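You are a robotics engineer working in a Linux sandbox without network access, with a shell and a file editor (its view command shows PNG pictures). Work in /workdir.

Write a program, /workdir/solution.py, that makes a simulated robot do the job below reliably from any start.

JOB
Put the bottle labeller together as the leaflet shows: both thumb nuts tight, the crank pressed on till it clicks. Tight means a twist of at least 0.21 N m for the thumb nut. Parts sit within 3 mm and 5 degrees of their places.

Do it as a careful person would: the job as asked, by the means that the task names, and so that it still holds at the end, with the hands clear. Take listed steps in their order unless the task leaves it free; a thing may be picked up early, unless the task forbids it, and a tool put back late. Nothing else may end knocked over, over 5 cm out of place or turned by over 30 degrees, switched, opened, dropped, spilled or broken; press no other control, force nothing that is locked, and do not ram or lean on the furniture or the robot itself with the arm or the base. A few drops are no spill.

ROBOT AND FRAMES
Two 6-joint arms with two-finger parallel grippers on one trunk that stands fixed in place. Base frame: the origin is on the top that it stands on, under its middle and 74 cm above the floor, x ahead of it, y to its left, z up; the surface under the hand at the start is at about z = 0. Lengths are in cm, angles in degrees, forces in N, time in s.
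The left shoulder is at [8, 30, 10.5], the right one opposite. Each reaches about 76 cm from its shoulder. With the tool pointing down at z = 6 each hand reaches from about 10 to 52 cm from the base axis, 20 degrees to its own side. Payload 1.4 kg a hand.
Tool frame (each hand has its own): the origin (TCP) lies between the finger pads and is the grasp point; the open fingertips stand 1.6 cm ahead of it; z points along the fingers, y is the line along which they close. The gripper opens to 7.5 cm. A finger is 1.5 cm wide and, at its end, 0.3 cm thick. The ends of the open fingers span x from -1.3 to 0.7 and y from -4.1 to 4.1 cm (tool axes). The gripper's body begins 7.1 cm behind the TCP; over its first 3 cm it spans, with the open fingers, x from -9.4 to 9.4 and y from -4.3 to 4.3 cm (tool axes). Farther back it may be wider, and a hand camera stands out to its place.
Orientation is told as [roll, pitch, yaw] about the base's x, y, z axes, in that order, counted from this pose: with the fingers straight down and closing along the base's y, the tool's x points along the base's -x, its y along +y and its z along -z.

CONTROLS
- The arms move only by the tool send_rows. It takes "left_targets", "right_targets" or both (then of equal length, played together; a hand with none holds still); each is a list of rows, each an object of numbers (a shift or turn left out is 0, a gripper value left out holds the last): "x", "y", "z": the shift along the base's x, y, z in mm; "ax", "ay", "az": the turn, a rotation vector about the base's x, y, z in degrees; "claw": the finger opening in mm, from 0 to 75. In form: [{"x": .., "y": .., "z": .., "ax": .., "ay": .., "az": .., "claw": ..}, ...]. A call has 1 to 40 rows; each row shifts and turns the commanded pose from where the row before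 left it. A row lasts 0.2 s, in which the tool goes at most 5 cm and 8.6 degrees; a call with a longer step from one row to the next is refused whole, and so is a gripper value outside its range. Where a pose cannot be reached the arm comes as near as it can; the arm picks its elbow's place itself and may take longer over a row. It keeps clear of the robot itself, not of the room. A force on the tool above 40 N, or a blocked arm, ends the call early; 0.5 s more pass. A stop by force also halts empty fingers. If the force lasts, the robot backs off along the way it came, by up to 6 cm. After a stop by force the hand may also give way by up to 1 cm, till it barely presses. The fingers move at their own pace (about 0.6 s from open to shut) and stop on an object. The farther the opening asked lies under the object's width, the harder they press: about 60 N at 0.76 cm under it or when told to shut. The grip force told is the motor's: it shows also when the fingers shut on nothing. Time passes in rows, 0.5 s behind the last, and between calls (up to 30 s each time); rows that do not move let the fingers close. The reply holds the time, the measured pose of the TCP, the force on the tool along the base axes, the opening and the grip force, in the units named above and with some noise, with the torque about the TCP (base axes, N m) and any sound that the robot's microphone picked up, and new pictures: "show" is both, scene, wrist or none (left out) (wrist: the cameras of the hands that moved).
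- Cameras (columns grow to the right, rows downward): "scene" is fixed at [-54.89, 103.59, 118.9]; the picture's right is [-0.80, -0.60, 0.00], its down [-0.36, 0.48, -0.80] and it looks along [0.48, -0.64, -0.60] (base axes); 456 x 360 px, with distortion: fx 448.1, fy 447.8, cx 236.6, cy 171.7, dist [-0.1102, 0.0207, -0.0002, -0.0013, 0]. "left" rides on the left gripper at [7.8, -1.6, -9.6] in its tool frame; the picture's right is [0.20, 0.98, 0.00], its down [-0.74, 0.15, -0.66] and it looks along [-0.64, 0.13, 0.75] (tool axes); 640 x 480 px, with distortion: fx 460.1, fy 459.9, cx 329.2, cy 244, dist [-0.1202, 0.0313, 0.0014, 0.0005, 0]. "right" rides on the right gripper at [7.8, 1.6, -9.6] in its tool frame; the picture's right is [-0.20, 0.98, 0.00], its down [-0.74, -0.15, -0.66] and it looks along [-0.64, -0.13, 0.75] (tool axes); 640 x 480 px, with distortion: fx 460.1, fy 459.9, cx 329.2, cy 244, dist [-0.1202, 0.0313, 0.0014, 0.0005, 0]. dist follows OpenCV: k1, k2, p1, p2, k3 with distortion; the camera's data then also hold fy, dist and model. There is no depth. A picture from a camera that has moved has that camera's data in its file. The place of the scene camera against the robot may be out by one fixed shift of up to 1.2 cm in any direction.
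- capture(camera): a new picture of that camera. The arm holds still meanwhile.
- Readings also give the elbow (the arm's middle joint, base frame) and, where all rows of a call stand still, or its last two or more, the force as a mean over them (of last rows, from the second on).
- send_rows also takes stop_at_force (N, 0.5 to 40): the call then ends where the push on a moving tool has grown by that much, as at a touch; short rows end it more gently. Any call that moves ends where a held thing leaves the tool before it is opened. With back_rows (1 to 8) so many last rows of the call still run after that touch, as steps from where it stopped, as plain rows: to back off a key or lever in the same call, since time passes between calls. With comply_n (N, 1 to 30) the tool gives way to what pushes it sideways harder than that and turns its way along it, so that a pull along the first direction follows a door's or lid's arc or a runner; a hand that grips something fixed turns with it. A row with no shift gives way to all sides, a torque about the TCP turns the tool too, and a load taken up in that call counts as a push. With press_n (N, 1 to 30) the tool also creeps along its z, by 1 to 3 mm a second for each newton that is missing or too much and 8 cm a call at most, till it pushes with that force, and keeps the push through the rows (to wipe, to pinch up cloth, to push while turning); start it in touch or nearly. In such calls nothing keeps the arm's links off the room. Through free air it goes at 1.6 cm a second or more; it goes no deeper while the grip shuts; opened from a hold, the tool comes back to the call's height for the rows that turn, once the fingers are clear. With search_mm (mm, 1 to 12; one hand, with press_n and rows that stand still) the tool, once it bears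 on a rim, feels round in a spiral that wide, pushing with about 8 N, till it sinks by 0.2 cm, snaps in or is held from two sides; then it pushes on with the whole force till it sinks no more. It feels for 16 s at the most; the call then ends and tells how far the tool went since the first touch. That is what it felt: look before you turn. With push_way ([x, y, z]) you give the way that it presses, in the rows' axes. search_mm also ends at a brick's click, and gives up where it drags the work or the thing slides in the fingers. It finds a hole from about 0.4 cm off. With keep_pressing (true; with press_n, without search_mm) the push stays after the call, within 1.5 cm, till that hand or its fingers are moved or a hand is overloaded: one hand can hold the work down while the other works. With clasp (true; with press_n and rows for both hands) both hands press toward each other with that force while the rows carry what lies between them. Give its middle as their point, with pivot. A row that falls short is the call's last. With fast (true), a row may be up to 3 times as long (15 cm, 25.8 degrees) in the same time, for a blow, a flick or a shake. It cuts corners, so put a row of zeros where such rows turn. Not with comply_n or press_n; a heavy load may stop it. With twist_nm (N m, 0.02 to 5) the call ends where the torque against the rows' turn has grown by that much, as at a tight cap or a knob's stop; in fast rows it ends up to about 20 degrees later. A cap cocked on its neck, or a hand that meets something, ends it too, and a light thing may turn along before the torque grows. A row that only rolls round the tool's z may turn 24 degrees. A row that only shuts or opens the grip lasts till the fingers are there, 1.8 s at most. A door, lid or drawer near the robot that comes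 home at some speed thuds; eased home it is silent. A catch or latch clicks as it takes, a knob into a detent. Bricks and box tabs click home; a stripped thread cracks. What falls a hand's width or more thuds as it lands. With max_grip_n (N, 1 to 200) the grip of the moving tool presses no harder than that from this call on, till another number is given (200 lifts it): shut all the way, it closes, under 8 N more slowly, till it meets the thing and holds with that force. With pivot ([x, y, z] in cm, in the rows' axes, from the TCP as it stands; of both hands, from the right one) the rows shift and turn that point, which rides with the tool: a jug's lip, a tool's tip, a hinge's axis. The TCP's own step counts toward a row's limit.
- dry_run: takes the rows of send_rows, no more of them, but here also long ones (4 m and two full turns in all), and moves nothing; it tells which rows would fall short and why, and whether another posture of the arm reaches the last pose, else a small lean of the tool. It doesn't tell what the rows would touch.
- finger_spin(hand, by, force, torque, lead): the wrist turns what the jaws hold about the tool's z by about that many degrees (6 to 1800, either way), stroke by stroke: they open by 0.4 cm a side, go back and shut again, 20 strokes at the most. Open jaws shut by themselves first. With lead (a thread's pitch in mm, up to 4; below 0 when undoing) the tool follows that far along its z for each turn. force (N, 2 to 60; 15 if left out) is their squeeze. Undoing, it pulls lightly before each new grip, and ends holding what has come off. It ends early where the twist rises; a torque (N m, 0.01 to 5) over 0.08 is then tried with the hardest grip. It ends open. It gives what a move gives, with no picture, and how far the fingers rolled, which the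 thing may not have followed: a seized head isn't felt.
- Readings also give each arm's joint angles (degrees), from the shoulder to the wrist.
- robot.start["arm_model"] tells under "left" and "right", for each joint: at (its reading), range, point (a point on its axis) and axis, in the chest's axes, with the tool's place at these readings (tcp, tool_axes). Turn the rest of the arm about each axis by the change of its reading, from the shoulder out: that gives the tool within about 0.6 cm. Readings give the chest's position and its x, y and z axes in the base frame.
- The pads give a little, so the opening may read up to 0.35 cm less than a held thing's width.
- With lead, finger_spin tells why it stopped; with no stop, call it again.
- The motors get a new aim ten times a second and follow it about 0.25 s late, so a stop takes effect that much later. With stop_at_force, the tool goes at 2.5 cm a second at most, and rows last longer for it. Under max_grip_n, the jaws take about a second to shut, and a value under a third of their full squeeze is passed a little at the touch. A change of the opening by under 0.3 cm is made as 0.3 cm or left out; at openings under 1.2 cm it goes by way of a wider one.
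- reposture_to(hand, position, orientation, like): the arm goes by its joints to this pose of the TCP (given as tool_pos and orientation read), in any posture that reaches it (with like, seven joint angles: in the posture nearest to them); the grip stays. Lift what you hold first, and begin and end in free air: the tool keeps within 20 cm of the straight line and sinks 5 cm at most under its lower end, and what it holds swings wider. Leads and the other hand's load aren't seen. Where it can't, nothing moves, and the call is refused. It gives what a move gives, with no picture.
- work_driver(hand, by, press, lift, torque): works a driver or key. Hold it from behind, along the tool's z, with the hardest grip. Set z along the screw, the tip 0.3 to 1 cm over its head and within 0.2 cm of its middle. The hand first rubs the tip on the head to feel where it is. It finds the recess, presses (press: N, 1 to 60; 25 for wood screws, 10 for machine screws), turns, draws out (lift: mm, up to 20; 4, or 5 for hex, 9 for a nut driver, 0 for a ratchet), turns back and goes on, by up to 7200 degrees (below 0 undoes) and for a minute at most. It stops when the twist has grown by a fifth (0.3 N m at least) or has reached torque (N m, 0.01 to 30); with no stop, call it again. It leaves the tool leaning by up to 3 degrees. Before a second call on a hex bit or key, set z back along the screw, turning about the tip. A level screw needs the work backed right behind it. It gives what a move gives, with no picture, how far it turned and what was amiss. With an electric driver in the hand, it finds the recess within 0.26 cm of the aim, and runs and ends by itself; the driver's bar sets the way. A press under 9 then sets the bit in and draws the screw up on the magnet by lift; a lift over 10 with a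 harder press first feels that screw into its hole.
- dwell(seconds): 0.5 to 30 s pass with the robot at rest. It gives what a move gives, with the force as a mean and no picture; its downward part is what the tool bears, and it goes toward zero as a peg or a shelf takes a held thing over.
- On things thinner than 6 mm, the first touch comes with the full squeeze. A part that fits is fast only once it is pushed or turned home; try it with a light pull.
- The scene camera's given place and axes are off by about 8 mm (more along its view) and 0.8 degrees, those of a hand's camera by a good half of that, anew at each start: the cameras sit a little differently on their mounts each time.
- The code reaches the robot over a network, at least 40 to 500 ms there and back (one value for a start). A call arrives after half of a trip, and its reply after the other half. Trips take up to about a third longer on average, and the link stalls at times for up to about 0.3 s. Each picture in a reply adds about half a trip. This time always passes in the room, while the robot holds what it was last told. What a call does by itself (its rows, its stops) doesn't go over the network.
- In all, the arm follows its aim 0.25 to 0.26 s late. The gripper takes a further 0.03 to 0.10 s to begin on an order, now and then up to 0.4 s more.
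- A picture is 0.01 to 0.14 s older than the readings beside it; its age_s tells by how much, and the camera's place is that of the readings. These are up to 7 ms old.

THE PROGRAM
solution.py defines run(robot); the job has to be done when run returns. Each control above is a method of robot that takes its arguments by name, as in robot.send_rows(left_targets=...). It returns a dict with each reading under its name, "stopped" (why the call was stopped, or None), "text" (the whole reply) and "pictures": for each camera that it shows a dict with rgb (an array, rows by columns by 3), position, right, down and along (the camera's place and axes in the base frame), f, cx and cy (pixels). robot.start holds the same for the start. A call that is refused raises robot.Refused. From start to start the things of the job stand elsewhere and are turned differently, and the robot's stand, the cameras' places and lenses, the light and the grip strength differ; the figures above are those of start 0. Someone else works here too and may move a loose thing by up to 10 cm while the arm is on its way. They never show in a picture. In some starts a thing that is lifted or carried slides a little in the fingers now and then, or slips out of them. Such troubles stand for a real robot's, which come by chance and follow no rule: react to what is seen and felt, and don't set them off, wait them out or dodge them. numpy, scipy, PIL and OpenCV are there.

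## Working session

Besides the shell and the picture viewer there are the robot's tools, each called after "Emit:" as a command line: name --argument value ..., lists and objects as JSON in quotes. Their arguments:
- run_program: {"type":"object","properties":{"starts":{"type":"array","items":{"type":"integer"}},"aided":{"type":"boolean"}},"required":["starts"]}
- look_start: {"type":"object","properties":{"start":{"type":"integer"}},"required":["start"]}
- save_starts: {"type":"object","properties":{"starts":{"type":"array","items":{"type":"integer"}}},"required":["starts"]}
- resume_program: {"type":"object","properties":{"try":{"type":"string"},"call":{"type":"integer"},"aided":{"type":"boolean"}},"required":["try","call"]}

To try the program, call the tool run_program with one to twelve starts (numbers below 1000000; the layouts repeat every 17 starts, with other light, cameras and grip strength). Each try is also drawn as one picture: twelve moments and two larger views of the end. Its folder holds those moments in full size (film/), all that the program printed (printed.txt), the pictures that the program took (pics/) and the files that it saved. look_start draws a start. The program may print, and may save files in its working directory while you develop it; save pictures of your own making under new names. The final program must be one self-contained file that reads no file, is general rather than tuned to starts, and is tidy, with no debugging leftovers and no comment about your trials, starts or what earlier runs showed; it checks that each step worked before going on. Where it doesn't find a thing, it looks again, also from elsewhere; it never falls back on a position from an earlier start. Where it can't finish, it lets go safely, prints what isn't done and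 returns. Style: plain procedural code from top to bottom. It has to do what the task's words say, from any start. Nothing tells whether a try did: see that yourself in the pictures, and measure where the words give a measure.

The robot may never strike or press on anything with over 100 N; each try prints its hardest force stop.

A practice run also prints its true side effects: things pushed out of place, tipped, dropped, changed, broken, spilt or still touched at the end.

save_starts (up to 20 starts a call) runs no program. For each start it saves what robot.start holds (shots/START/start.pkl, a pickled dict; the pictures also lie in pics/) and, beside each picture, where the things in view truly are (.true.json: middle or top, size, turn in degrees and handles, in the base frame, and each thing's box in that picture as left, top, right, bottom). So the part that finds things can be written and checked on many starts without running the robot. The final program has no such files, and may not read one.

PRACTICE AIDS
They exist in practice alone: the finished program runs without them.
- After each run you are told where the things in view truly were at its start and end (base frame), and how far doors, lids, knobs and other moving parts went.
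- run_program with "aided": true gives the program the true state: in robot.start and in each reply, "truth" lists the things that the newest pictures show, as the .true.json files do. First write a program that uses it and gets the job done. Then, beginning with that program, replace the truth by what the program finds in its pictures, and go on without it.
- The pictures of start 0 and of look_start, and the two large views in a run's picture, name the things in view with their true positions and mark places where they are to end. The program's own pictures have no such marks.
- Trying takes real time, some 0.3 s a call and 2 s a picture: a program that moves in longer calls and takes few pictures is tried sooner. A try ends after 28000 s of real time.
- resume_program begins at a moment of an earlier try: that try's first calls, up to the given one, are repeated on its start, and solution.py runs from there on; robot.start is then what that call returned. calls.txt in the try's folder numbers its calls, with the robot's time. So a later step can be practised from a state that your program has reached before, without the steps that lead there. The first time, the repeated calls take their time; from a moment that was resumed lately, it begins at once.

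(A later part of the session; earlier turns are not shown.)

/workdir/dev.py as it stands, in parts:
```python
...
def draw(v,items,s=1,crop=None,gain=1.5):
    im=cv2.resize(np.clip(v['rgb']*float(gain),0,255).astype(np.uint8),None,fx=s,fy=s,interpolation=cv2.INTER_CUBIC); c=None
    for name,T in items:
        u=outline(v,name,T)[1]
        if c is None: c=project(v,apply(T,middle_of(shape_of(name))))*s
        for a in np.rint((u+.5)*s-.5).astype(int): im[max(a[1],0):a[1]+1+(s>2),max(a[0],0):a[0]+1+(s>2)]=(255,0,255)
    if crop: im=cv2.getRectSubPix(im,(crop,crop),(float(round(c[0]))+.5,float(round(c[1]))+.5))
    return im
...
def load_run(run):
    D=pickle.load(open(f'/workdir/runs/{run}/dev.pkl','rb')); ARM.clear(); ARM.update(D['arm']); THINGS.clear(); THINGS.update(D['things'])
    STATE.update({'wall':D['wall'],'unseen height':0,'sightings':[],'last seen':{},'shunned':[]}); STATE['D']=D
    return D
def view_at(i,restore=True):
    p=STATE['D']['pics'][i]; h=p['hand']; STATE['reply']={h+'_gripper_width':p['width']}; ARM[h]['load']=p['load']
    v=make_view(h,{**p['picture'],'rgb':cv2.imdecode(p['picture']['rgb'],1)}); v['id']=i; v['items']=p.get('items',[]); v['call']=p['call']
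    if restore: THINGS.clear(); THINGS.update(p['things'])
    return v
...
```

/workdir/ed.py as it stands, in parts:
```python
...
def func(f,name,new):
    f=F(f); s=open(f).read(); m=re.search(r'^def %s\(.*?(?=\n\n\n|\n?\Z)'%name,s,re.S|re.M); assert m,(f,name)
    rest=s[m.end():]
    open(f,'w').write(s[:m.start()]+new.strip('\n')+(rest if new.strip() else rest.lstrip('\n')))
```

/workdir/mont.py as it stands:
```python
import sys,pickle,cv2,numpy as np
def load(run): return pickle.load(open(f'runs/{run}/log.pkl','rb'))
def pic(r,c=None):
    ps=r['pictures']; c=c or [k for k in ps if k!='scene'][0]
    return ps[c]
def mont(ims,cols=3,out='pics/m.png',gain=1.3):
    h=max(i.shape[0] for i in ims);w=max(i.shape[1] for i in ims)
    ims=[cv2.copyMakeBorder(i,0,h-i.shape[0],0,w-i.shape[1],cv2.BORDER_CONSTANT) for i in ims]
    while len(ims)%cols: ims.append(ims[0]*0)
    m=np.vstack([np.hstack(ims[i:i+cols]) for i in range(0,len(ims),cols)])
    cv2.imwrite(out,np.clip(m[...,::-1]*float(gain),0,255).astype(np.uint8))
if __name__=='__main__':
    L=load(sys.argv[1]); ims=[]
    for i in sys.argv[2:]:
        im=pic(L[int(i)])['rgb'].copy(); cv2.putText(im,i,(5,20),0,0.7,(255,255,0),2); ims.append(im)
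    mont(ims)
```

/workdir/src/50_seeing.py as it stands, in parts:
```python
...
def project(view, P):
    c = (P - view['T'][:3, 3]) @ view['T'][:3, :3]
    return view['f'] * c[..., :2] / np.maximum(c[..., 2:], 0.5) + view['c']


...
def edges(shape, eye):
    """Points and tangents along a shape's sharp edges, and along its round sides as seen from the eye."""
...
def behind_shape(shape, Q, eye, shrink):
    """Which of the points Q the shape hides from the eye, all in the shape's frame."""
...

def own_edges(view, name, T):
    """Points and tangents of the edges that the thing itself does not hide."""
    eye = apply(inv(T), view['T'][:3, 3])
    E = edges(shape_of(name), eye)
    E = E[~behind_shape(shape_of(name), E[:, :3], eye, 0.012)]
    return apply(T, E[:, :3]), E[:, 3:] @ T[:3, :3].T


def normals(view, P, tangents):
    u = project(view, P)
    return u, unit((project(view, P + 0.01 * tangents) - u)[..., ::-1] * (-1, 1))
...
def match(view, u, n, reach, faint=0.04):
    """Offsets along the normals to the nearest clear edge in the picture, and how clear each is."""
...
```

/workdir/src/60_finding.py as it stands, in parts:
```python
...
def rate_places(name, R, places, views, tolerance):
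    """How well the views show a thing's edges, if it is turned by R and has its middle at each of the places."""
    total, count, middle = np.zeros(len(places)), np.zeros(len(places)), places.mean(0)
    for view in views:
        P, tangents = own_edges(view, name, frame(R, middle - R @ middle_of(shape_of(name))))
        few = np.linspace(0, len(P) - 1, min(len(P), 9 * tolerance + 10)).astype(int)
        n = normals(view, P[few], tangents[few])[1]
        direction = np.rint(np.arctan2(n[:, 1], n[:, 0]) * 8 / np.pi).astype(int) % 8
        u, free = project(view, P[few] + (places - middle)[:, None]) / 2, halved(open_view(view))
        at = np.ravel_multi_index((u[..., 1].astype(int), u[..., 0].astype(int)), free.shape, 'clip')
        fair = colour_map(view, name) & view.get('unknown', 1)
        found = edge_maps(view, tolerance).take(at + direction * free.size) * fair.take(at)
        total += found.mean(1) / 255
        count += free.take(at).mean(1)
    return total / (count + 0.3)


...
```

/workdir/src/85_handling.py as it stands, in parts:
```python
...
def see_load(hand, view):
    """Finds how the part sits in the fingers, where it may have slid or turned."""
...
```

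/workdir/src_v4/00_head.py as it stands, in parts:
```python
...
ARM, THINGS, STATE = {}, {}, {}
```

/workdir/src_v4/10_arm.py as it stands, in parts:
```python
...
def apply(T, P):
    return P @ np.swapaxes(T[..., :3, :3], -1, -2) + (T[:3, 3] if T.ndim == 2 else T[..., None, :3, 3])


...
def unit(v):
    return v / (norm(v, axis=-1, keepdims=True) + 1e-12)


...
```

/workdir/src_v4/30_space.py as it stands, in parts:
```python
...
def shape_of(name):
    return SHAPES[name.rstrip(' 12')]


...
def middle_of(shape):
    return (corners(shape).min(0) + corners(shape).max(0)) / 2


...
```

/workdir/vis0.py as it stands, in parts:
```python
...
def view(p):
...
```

```bash
cd /workdir && cat hooks.py ed.py lg.sh t31.py t38.py resume.py; ls; ls runs | tail -20
```

```text
# ---------------------------------------------------------------- DEV
import pickle, time, traceback, copy
_LOG, _PICS, _N = [], [], [0]
def _fmt(k, v):
    if isinstance(v, np.ndarray) and v.shape == (6,): v = v * [10, 10, 10, 57.3, 57.3, 57.3]; return k + '=[' + ' '.join('%.1f' % x for x in v) + ']'
    if isinstance(v, np.ndarray): return k + '=[' + ' '.join('%.2f' % x for x in v.ravel()) + ']'
    if isinstance(v, (float, np.floating)): return '%s=%.2f' % (k, v)
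    return '%s=%s' % (k, v)
def note(tag, name, view=None, items=(), **k):
    line = '%4d %6.0f %s %s ' % (_N[0], STATE['reply']['time_s'], tag, name) + ' '.join(_fmt(a, b) for a, b in k.items())
    if view is not None:
        line += ' pic%d' % view['id']; _PICS[view['id']].setdefault('items', []).extend(items)
    open('log.txt', 'a').write(line + '\n')
_make_view = make_view
def make_view(hand, picture):
    v = _make_view(hand, picture); v['id'] = len(_PICS)
    _PICS.append(dict(hand=hand, picture={**picture, 'rgb': cv2.imencode('.jpg', picture['rgb'], [1, 97, cv2.IMWRITE_JPEG_SAMPLING_FACTOR, cv2.IMWRITE_JPEG_SAMPLING_FACTOR_444])[1]}, width=v['width'], call=_N[0],
                      load=v['load'] and dict(name=v['load']['name'], pose=v['load']['pose'].copy()), things=dict(THINGS)))
    return v
class _Robot:
    def __init__(s, r): s.r = r; s.start = r.start; s.Refused = r.Refused
    def __getattr__(s, n):
        def f(**k):
            if time.time() - _T0[0] > globals().get('_LIMIT', 4500): raise RuntimeError('dev time limit')
            _N[0] += 1; r = getattr(s.r, n)(**k)
            _LOG.append(dict(n=_N[0], control=n, args=k, aim={h: ARM[h]['aim'].copy() for h in ARM}, reply={a: b for a, b in r.items() if a != 'pictures'}))
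            extra = {a: b for a, b in r.items() if b is not None and not a.startswith(('left_', 'right_', 'chest', 'left joints', 'right joints')) and a not in ('time_s', 'text', 'pictures', 'truth')}
            if extra and n != 'capture': open('log.txt', 'a').write('%4d ! %s\n' % (_N[0], extra))
            return r
        return f
def _dump(robot):
    pickle.dump(dict(log=_LOG, pics=_PICS, arm={h: {k: v for k, v in a.items() if k != 'view'} for h, a in ARM.items()}, things=THINGS, wall=STATE['wall'], snap=_SNAP), open('dev.pkl', 'wb'))
_SNAP, _RESUME = {}, None
_mount = mount
def _state():
    return pickle.dumps(dict(arm={h: {k: ({a: b for a, b in v.items() if a in ('hand', 'f', 'c', 'width', 'load', 'q', 'inside', 'T', 'tool')} if k == 'view' else v) for k, v in a.items()} for h, a in ARM.items()},
        things=THINGS, state={k: v for k, v in STATE.items() if k not in ('robot', 'reply', 'sightings')}))
def mount(name):
    if not any(a['load'] for a in ARM.values()): _SNAP[name, _N[0]] = _state()
    note('mount', name, real=time.time() - _T0[0]); _dump(None)
    _mount(name)
_T0 = [0]
def _resumed(robot):
    import zlib, base64
    name, n, blob = _RESUME; S = pickle.loads(zlib.decompress(base64.b64decode(blob))); _N[0] = n
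    ARM.update(S['arm']); THINGS.update(S['things']); STATE.update(S['state'], robot=robot, reply=robot.start, shunned=[])
    left = list(SEATS)[list(SEATS).index(name):]
    left = [n for n in left if n not in globals().get('_SKIP', ())][:globals().get('_COUNT', 99)]
    while left and managed(mount, globals().get('_TRIES', 5), left[0]): left.pop(0)
    for hand in ARM: managed(park, 2, hand)
    print('left', left)
_run = run
def run(robot):
    t0 = _T0[0] = time.time()
    try: (_resumed if _RESUME else _run)(_Robot(robot))
    except Exception: print(traceback.format_exc()[-1500:])
    finally: _dump(robot); print('real %.0f s, cpu %.0f s, %d MB, %d calls, %d pics' % (time.time() - t0, time.process_time(), __import__('resource').getrusage(0).ru_maxrss // 1024, _N[0], len(_PICS)))
import re
def sub(f,a,b):
    f=F(f); s=open(f).read(); assert s.count(a)>=1,(f,a); open(f,'w').write(s.replace(a,b,1))
def F(f):
    import glob; return glob.glob('/workdir/src/%s*.py'%f)[0]
def func(f,name,new):
    f=F(f); s=open(f).read(); m=re.search(r'^def %s\(.*?(?=\n\n\n|\n?\Z)'%name,s,re.S|re.M); assert m,(f,name)
    rest=s[m.end():]
    open(f,'w').write(s[:m.start()]+new.strip('\n')+(rest if new.strip() else rest.lstrip('\n')))
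#!/bin/bash
grep -v -E "^(left_|right_(elbow|joint|moment|mean|force|finger)|chest|right joints|left joints)" runs/$1/log.txt | cut -c1-200
from dev import *
import sys
def snap(run,name):
    D=load_run(run); k=[k for k in D['snap'] if k[0]==name or str(k[1])==name][0]; S=pickle.loads(D['snap'][k])
    ARM.update(S['arm']); THINGS.clear(); THINGS.update(S['things']); STATE.update(S['state']); return D
if __name__=='__main__':
  for s in (102,104,107,109,111,115):
    snap('014_start%d'%s,'thumb nut 1'); name='thumb nut 1'
    print(s,'leaflet',centre('leaflet').round(1) if 'leaflet' in THINGS else None,'wall',round(STATE['wall'],1),'missing',[n for n in SEATS if n not in THINGS],len(nut_stroke(name)[0])*6)
    if s==111:
        print({k:centre(k).round(0).tolist() for k in THINGS})
        grip = handling(name)['grips'][0]
        tools = seat(name) @ frame(about(2, -np.radians(np.arange(0, 360, 12)))) @ grip['pose']
        q, margin = solve('right', frame(t=np.outer((0, 1.2, 4), UP))[:, None] @ tools)
        print(margin[:2].min(0).round()); print(clearance('right', q[0], grip['open'], [name, 'deck', 'reel cover', 'bridge bar']))
from dev import *
import sys
def at_call(D,n):
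    e=D['log'][n-1]; assert e['n']==n
    r=[x['reply'] for x in D['log'][:n] if 'right_tool_pos' in x['reply']][-1]; STATE['reply']=r
    for h in ARM: ARM[h]['aim']=D['log'][min(n,len(D['log'])-1)]['aim'][h]
    p=[p for p in D['pics'] if p['call']<=n][-1]; THINGS.clear(); THINGS.update(p['things']); return r
def parts(hand,q,width,load=None):
    balls=hand_balls(hand,width); P=apply(true_pose(hand,q),balls[:,:3]); _,links,axes=forward(hand,q); out={}
    out['room']=(gap_to_room(P)-balls[:,3]).min()
    for n,T in THINGS.items(): out[n]=(gap_to_shape(shape_of(n),apply(inv(T),P))-balls[:,3]).min()
    out['table']=(P[:,2]-balls[:,3]).min()
    m=np.array([links[3],links[4]-6*axes[4]]); out['motors room']=gap_to_room(m).min()-4.8; out['motors things']=gap_to_things(m).min()-4.8
    return {k:round(float(v),1) for k,v in out.items() if v<4}
if __name__=='__main__':
    D=load_run(sys.argv[1]); hand=sys.argv[2]; print('wall',STATE['wall'])
    for n in map(int,sys.argv[3:]):
        r=at_call(D,n); q=joints(hand); print(n,D['log'][n-1]['control'],'q',np.degrees(q).round(),'aim',np.degrees(ARM[hand]['aim']).round(),'tcp',true_pose(hand)[:3,3].round(1),'z',true_pose(hand)[:3,2].round(2),'F',r[hand+'_force'],parts(hand,q,opening(hand)))
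        print('    links',forward(hand,q)[1][2:5].round(1).tolist(),'cam',(true_pose(hand)@ARM[hand]['mount'])[:3,3].round(1))
import sys,pickle,zlib,base64,subprocess
run,name=sys.argv[1:3]; extra=sys.argv[3:]
S=pickle.load(open(f'/workdir/runs/{run}/dev.pkl','rb'))['snap']
key=[k for k in S if k[0]==name or str(k[1])==name][0]
open('/tmp/res.py','w').write('_RESUME = %r\n'%((key[0],key[1],base64.b64encode(zlib.compress(S[key])).decode()),)+'\n'.join(extra)+'\n')
subprocess.run(['./build.sh','/tmp/res.py']); print('resume at call',key)
ba.pkl
build.sh
dev.py
ed.py
eps
explore2.py
explore_head.py
fake.py
hooks.py
kin.py
layouts.py
lg.sh
mkE.py
mkS.py
mont.py
pics
plan_views.py
resume.py
runs
sba.py
sh.py
shots
show_truth.py
solution.py
src
src_v1
src_v2
src_v3
src_v4
start0
t1.py
t10.py
t11.py
t12.py
t13.py
t14.py
t15.py
t16.py
t17.py
t18.py
t19.py
t2.py
t20.py
t21.py
t21b.py
t22.py
t23.py
t24.py
t25.py
t26.py
t27.py
t28.py
t29.py
t3.py
t30.py
t31.py
t32.py
t33.py
t34.py
t35.py
t36.py
t37.py
t38.py
t39.py
t4.py
t5.py
t6.py
t7.py
t8.py
t9.py
views.txt
vis0.py
vis1.py
016_start207
016_start208
016_start209
016_start210
016_start212
016_start213
016_start214
016_start215
016_start216
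016_start218
017_start307
017_start308
017_start309
017_start310
017_start311
017_start312
017_start314
017_start315
017_start316
017_start317
```

View /workdir/start0/pics/000_scene.png

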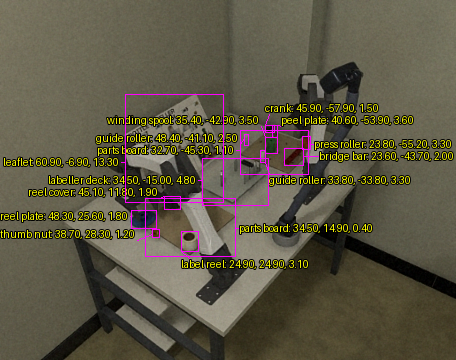

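```bash
cd /workdir && cat dev.py sh.py; ./lg.sh 017_start309 | awk '$1>=425 && $1<=520' | cut -c1-190
```

```text
import glob,pickle,cv2,numpy as np
from mont import mont
np.set_printoptions(precision=2,suppress=True,linewidth=200)
for f in sorted(glob.glob('/workdir/src/*.py')): exec(compile(open(f).read(),f,'exec'))
def draw(v,items,s=1,crop=None,gain=1.5):
    im=cv2.resize(np.clip(v['rgb']*float(gain),0,255).astype(np.uint8),None,fx=s,fy=s,interpolation=cv2.INTER_CUBIC); c=None
    for name,T in items:
        u=outline(v,name,T)[1]
        if c is None: c=project(v,apply(T,middle_of(shape_of(name))))*s
        for a in np.rint((u+.5)*s-.5).astype(int): im[max(a[1],0):a[1]+1+(s>2),max(a[0],0):a[0]+1+(s>2)]=(255,0,255)
    if crop: im=cv2.getRectSubPix(im,(crop,crop),(float(round(c[0]))+.5,float(round(c[1]))+.5))
    return im
def explore_views(run):
    L=pickle.load(open(f'/workdir/runs/{run}/log.pkl','rb')); THINGS.clear()
    STATE.update({'reply':L[0],'wall':-59,'unseen height':0})
    for h in('right','left'): set_up_arm(h,L[0])
    V=[]
    for r in L[1:]:
        STATE['reply']=r['read']; h=r['hand']; v=make_view(h,r['pictures'][h]); v.update(tag=r['tag'],of=r.get('of'),truth=r['truth'])
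        if r['tag']=='park': ARM[h]['mount'],s=fit_mount(v); place_view(v); print(h,'mount',s.round(2),change(ARM[h]['told'],ARM[h]['mount'],ARM[h]['told'][:3,3]))
        V.append(v)
    return L,V
def calibrated(run):
    L,V=explore_views(run); A,T=pickle.load(open(f'/workdir/runs/{run}/cal.pkl','rb')); ARM.update(A); THINGS.update(T)
    for v in V: place_view(v)
    return L,V
def note(*a,**k): pass
def load_run(run):
    D=pickle.load(open(f'/workdir/runs/{run}/dev.pkl','rb')); ARM.clear(); ARM.update(D['arm']); THINGS.clear(); THINGS.update(D['things'])
    STATE.update({'wall':D['wall'],'unseen height':0,'sightings':[],'last seen':{},'shunned':[]}); STATE['D']=D
    return D
def view_at(i,restore=True):
    p=STATE['D']['pics'][i]; h=p['hand']; STATE['reply']={h+'_gripper_width':p['width']}; ARM[h]['load']=p['load']
    v=make_view(h,{**p['picture'],'rgb':cv2.imdecode(p['picture']['rgb'],1)}); v['id']=i; v['items']=p.get('items',[]); v['call']=p['call']
    if restore: THINGS.clear(); THINGS.update(p['things'])
    return v
def show(run,ids,cols=3,s=1,crop=None,allthings=False,gain=1.4,plain=False):
    load_run(run); ims=[]
    for i in ids:
        v=view_at(i); it=list(THINGS.items()) if allthings else v['items']
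        if crop and not it: it=[('deck',THINGS['deck'])]
        im=draw(v,[] if plain else it,s,crop,gain) if s>=1 else cv2.resize(draw(v,it,1,None,gain),None,fx=s,fy=s,interpolation=cv2.INTER_AREA)
        cv2.putText(im,str(i),(5,20),0,.7,(255,255,0),2); ims.append(im)
    mont(ims,cols,gain=1)
_make_view0=make_view
def make_view(hand,picture):
    v=_make_view0(hand,picture); f,cx,cy=picture['f'],picture['cx'],picture['cy']
    mx,my=cv2.initUndistortRectifyMap(np.array([[f,0,cx],[0,picture['fy'],cy],[0,0,1]]),np.array(picture['dist']),None,np.array([[f,0,cx+30],[0,f,cy+25],[0,0,1]]),(WIDTH,HEIGHT),cv2.CV_32FC1)
    v['rgb']=cv2.remap(picture['rgb'],mx,my,cv2.INTER_CUBIC,borderMode=cv2.BORDER_REPLICATE); return v
from dev import *
import sys
a=sys.argv[2:]; k=dict(x.split('=') for x in a if '=' in x); ids=[]
for x in a:
    if '=' not in x: ids+=list(range(int(x.split('-')[0]),int(x.split('-')[-1])+1))
show(sys.argv[1],ids,**{n:eval(v) for n,v in k.items()})
 432    995 follow deck share=0.60 count=744 moved=[-0.5 1.1 0.4 -0.0 -0.0 -0.1]
 432    995 follow right board share=0.75 count=167 moved=[0.5 -0.2 -0.0 -0.0 -0.0 -0.2]
 432    995 follow left board share=0.84 count=309 moved=[1.0 -0.5 -0.0 0.0 0.0 -0.2]
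 432    995 pinned thumb nut 1 free=0.64 score=0.63 off=[0.01 -0.03 0.00]
 432    995 locate thumb nut 1 score=0.63 moved=[-0.1 0.0 -0.3 0.0 -0.0 0.0] pic88
 432    995 check thumb nut 1 beside=0.01 over=-0.03 lean=0.01
 432    995 mount guide roller 1 real=759.82
 438   1010 follow deck share=0.61 count=1009 moved=[-0.8 0.5 0.1 0.0 0.0 -0.0]
 438   1010 follow right board share=0.67 count=183 moved=[-4.2 -0.1 -0.5 -0.0 0.0 -0.4]
 438   1010 locate guide roller 1 score=0.69 moved=[-2.4 -1.1 0.5 -1.3 0.4 -0.4] pic91
 438   1010 check guide roller 1 beside=15.11 over=-1.43 lean=45.15
 438   1010 plan guide roller 1 hand=right final=True costs=[0.44 2.14 0.63] tilts=[15.15 30.00] at=[33.90 -29.06 2.72]
 443   1018 approach guide roller 1 score=0.72 moved=[1.8 0.7 -1.5 0.1 0.1 -0.1] pic94
 450   1027 closed guide roller 1 width=2.06 off=[-0.04 0.00 -0.12] force=52.10
 456   1045 load guide roller 1 share=0.53 count=68 all=[0.53 0.40 0.44 0.38 0.46 0.54 0.38 0.34] moved=[-0.6 0.1 -0.0 0.0 -0.6 0.0] pic95
 456   1045 deck deck share=0.63 count=348 moved=[1.9 -0.9 -0.2 -0.2 0.2 0.2] pic95
 459   1047 load guide roller 1 share=0.59 count=70 all=[0.46 0.43 0.49 0.41 0.48 0.59 0.36 0.36] moved=[-4.4 -0.0 -3.0 -0.1 -6.3 -0.1] pic96
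 459   1047 deck deck share=0.61 count=363 moved=[1.7 -1.1 -0.3 -0.2 0.1 0.2] pic96
 459   1047 over  miss=[4.6 -4.0 -8.0 -3.4 -5.5 0.1]
 460   1049 over  miss=[-0.4 1.3 -5.1 -1.3 -3.0 -0.1]
 461   1050 over  miss=[0.0 -0.3 -5.7 -0.7 -1.6 -0.2]
 462   1051 over  miss=[-0.3 0.6 -3.4 -0.4 -0.6 0.2]
 463   1052 over  miss=[-0.0 -0.0 -3.4 -0.2 -0.1 0.2]
 464   1053 lower  height=6.63 sag=0.29 miss=[-0.4 0.0 -66.3 -0.0 0.1 0.1] force=[0.30 0.70 2.20]
 465   1054 lower  height=6.64 sag=0.60 miss=[-1.7 0.5 -66.4 0.1 0.9 -0.0] force=[-1.30 0.60 4.40]
 466   1058 wiggle  radius=0.25 went=[4.6 -0.3 0.2 -0.8 -0.9 -0.3] force=[-0.70 1.30 2.60]
 467   1059 lower  height=6.64 sag=0.88 miss=[-6.4 0.9 -66.4 0.9 2.1 0.1] force=[-1.10 0.80 4.60]
 467   1059 hop guide roller 1 lead=-0.05 hop=[0.01 -0.05 0.00] height=0.34
 472   1064 over  miss=[-0.5 2.2 -5.2 1.6 0.1 0.0]
 473   1065 over  miss=[0.7 1.0 -5.1 0.8 -0.3 0.1]
 474   1066 over  miss=[-0.2 -1.4 -6.5 -0.4 0.1 0.1]
 475   1067 over  miss=[-0.2 -1.8 -4.4 -0.5 0.2 -0.1]
 476   1068 over  miss=[-0.2 -0.4 -2.6 -0.3 0.1 0.1]
 477   1069 lower  height=6.73 sag=0.13 miss=[0.2 -0.5 -67.3 -0.4 0.1 0.0] force=[0.80 -0.10 0.70]
 478   1070 lower  height=6.63 sag=0.33 miss=[-0.3 -0.9 -66.3 -0.5 0.2 0.1] force=[0.40 0.70 2.60]
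 479   1071 lower  height=6.64 sag=0.64 miss=[-1.2 -0.8 -66.4 -0.5 0.7 -0.0] force=[-0.30 0.30 4.00]
 480   1075 wiggle  radius=0.25 went=[3.6 -0.8 0.2 -0.8 -0.8 -0.2] force=[1.50 1.50 2.60]
 481   1076 lower  height=6.65 sag=0.93 miss=[-5.3 0.2 -66.5 0.4 1.7 0.2] force=[-0.80 1.50 6.50]
 481   1076 hop guide roller 1 lead=-0.05 hop=[0.05 -0.23 0.00] height=0.35
 486   1082 over  miss=[-0.7 0.5 -7.3 0.6 0.2 0.2]
 487   1082 over  miss=[0.2 -0.5 -8.0 0.0 0.1 -0.1]
 488   1083 over  miss=[-0.4 -1.7 -8.0 -0.2 0.2 -0.1]
 489   1084 over  miss=[0.4 0.1 -4.4 -0.1 -0.1 0.0]
 490   1085 lower  height=6.80 sag=0.02 miss=[0.4 0.1 -68.0 -0.2 -0.0 0.1] force=[0.60 1.00 0.40]
 491   1086 lower  height=6.66 sag=0.18 miss=[0.1 -1.1 -66.6 -0.5 0.1 -0.1] force=[-0.60 0.20 1.40]
 492   1087 lower  height=6.65 sag=0.47 miss=[-0.5 -0.8 -66.5 -0.5 0.4 -0.0] force=[0.80 1.60 3.00]
 493   1088 lower  height=6.66 sag=0.77 miss=[-2.2 -0.2 -66.6 -0.4 1.0 -0.0] force=[-0.80 1.10 3.20]
 494   1089 lower  height=6.62 sag=1.03 miss=[-4.1 0.4 -66.2 -0.3 1.8 -0.1] force=[-1.50 1.50 4.00]
 495   1093 wiggle  radius=0.25 went=[1.6 0.6 0.2 -0.2 -0.3 0.2] force=[0.50 1.40 3.50]
 496   1094 lower  height=6.44 sag=1.14 miss=[-6.7 1.0 -64.4 0.1 2.7 -0.3] force=[1.60 -0.10 2.90]
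 497   1095 lower  height=6.01 sag=1.01 miss=[-6.7 2.3 -60.1 0.1 2.6 -0.2] force=[1.60 -0.70 0.10]
 498   1096 lower  height=5.53 sag=1.13 miss=[-6.9 2.7 -55.3 0.2 2.7 -0.2] force=[1.10 -1.20 0.40]
 499   1098 lower  height=4.92 sag=1.12 miss=[-7.8 2.6 -49.2 0.4 2.7 -0.0] force=[2.70 -1.30 1.90]
 500   1099 lower  height=4.37 sag=1.17 miss=[-8.5 3.4 -43.7 0.4 3.0 0.1] force=[2.40 -1.00 1.30]
 501   1100 lower  height=3.88 sag=1.27 miss=[-9.0 3.7 -38.8 0.5 3.2 0.1] force=[3.60 -1.40 2.10]
 502   1101 lower  height=3.60 sag=1.30 miss=[-9.7 3.7 -36.0 0.5 3.3 0.2] force=[2.50 -1.30 1.50]
 503   1102 lower  height=3.06 sag=1.36 miss=[-10.4 3.9 -30.6 0.3 3.5 0.3] force=[3.90 -0.90 3.10]
 504   1106 wiggle  radius=0.30 went=[-3.3 -4.3 -8.9 -1.1 1.7 -0.9] force=[4.20 -1.00 0.10]
 506   1109 lower  height=2.13 sag=1.03 miss=[-7.6 7.7 -21.3 0.5 2.8 1.6] force=[3.10 -1.40 2.30]
 507   1110 lower  height=2.00 sag=1.20 miss=[-8.2 7.6 -20.0 0.3 3.2 1.5] force=[4.10 -2.00 1.50]
 508   1111 lower  height=1.67 sag=1.46 miss=[-8.7 7.8 -16.7 0.3 3.7 1.5] force=[3.20 -1.20 2.20]
 509   1116 wiggle  radius=0.45 went=[-1.1 -0.4 -10.7 -0.0 1.7 -0.4] force=[7.30 -0.60 -2.00]
 511   1118 lower  height=0.56 sag=0.96 miss=[-8.3 7.9 -5.6 0.3 3.0 2.0] force=[4.20 -2.10 1.80]
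 512   1119 lower  height=0.46 sag=1.16 miss=[-8.4 7.6 -4.6 0.1 3.3 1.9] force=[4.30 -1.70 1.60]
 513   1120 lower  height=0.26 sag=1.26 miss=[-8.4 7.6 -2.6 0.0 3.4 1.9] force=[4.10 -2.30 2.10]
 514   1120 lower  height=0.15 sag=1.44 miss=[-8.7 7.9 -1.5 0.2 3.6 1.8] force=[2.40 -2.80 3.40]
```

```bash
cd /workdir && python3 sh.py 017_start309 95 96 cols=2 && cp pics/m.png pics/m1.png; python3 sh.py 017_start309 95 96 cols=2 plain=True; ./lg.sh 017_start309 | awk '$1>=514 && $1<=560' | grep -v -E " (over|lower) " | cut -c1-190
```

```text
 524   1138 follow deck share=0.58 count=1189 moved=[1.1 -0.4 1.2 -0.0 0.0 0.3]
 524   1138 pinned guide roller 1 free=0.32 score=0.24 off=[1.57 0.11 0.00]
 524   1138 locate guide roller 1 score=0.32 moved=[0.6 -0.7 -0.4 0.5 3.4 0.0] pic97
 539   1186 search guide roller 1 score=0.71 at=[31.04 -16.30 1.76]
 545   1202 follow deck share=0.60 count=1009 moved=[-0.8 1.1 -0.1 -0.0 -0.0 -0.1]
 545   1202 locate guide roller 1 score=0.59 moved=[0.7 -0.4 0.4 0.5 -0.0 -0.0] pic107
 545   1202 check guide roller 1 beside=2.23 over=0.03 lean=0.00
 545   1202 plan guide roller 1 hand=right final=True costs=[1.08 0.86 0.00] tilts=[0.26 0.26] at=[31.03 -16.20 4.29]
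 551   1218 approach guide roller 1 score=0.55 moved=[0.1 -0.4 0.0 -0.1 -0.3 0.0] pic110
 558   1227 closed guide roller 1 width=2.05 off=[0.01 -0.00 -0.01] force=52.00
```

View /workdir/pics/m1.png

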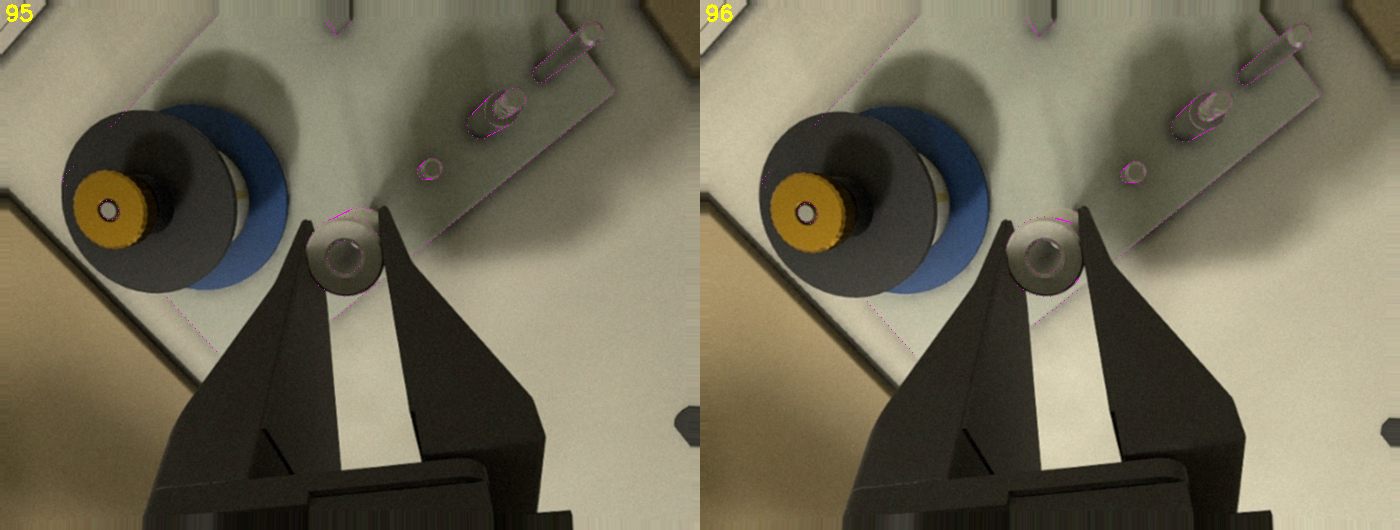

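```bash
cd /workdir && cat > t40.py <<'E'
from dev import *
import sys
run=sys.argv[1]; load_run(run); ims=[]
for i in map(int,sys.argv[2:]):
    v=view_at(i); it=[x for x in v['items'] if x[0]!='deck']
    a=draw(v,it,4,500,1.7); c=project(v,apply(it[0][1],middle_of(shape_of(it[0][0]))))*4
    im=cv2.resize(np.clip(v['rgb']*1.7,0,255).astype(np.uint8),None,fx=4,fy=4,interpolation=cv2.INTER_CUBIC)
    b=cv2.getRectSubPix(im,(500,500),(float(round(c[0]))+.5,float(round(c[1]))+.5))
    ims+=[a,b]
mont(ims,4,gain=1)
E
python3 t40.py 017_start309 95 96; grep -h " load " runs/017_*/log.txt | grep roller | awk '{print $1,$4,$5,$6,$7,$8,$(NF-6),$(NF-5),$(NF-4),$(NF-3),$(NF-2),$(NF-1)}' | awk '{m=$11; gsub(/[\[\]]/,"",m); if (m>2.5||m<-2.5) print}' | head -40; grep -h " load " runs/017_*/log.txt | grep -c roller
```

```text
459 guide roller 1 share=0.59 count=70 moved=[-4.4 -0.0 -3.0 -0.1 -6.3 -0.1]
561 guide roller 2 share=0.69 count=70 moved=[6.5 -0.6 7.1 0.1 11.0 0.1]
51
```

View /workdir/pics/m.png

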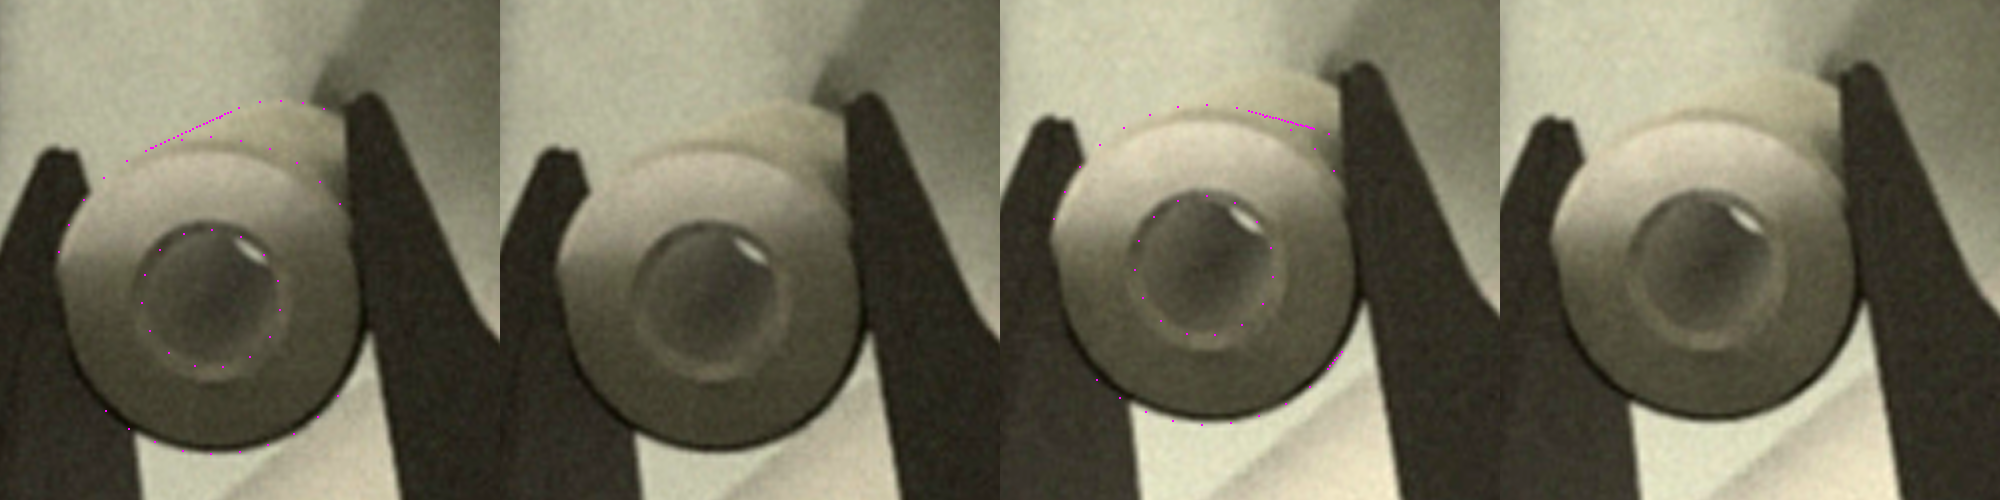

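```bash
cd /workdir && cp -r src src_v5 && python3 - <<'E'
from ed import *
func('50','own_edges','''
def own_edges(view, name, T):
    """Points and tangents of the edges that the thing itself does not hide; fewer where they point at the eye."""
    eye = apply(inv(T), view['T'][:3, 3])
    E = edges(shape_of(name), eye)
    across = norm(np.cross(E[:, 3:], unit(E[:, :3] - eye)), axis=1)
    E = E[1.5 * across > 0.618 * np.arange(len(E)) % 1]
    E = E[~behind_shape(shape_of(name), E[:, :3], eye, 0.012)]
    return apply(T, E[:, :3]), E[:, 3:] @ T[:3, :3].T
''')
E
cat > t41.py <<'E'
# replay of see_load on the stored in-hand views
from dev import *
import sys,re,glob
out=[]
def note(tag,name,**k):
    if tag=='load': out.append(k)
for run in sys.argv[1:]:
    D=load_run(run)
    for line in open(f'runs/{run}/log.txt'):
        m=re.match(r' *(\d+) +\d+ load (.*?) share=(\S+) .*moved=\[(.*?)\] pic(\d+)',line)
        if not m: continue
        v=view_at(int(m[5])); h=v['hand']; ARM[h]['load']=dict(v['load'],grip=dict(width=v['width'])); v['load']=ARM[h]['load']
        out.clear(); see_load(h,v); new=out[0]['moved']*[10,10,10,57.3,57.3,57.3]; old=np.array(m[4].split(),float)
        big=lambda x: np.abs(x[:3]).max()>2.0 or np.abs(x[3:]).max()>2.5
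        if big(new) or big(old) or np.abs(new-old).max()>1: print(run,m[1],m[2],'pic',m[5],m[3],old,'->',round(out[0]['share'],2),new.round(1),out[0]['all'])
E
python3 t41.py $(cd runs; ls -d 017_* 014_* 015_* 2>/dev/null) 2>&1 | cut -c1-230
```

```text
Traceback (most recent call last):
  File "/workdir/t41.py", line 13, in <module>
    out.clear(); see_load(h,v); new=out[0]['moved']*[10,10,10,57.3,57.3,57.3]; old=np.array(m[4].split(),float)
                                    ~~~^^^
IndexError: list index out of range
```

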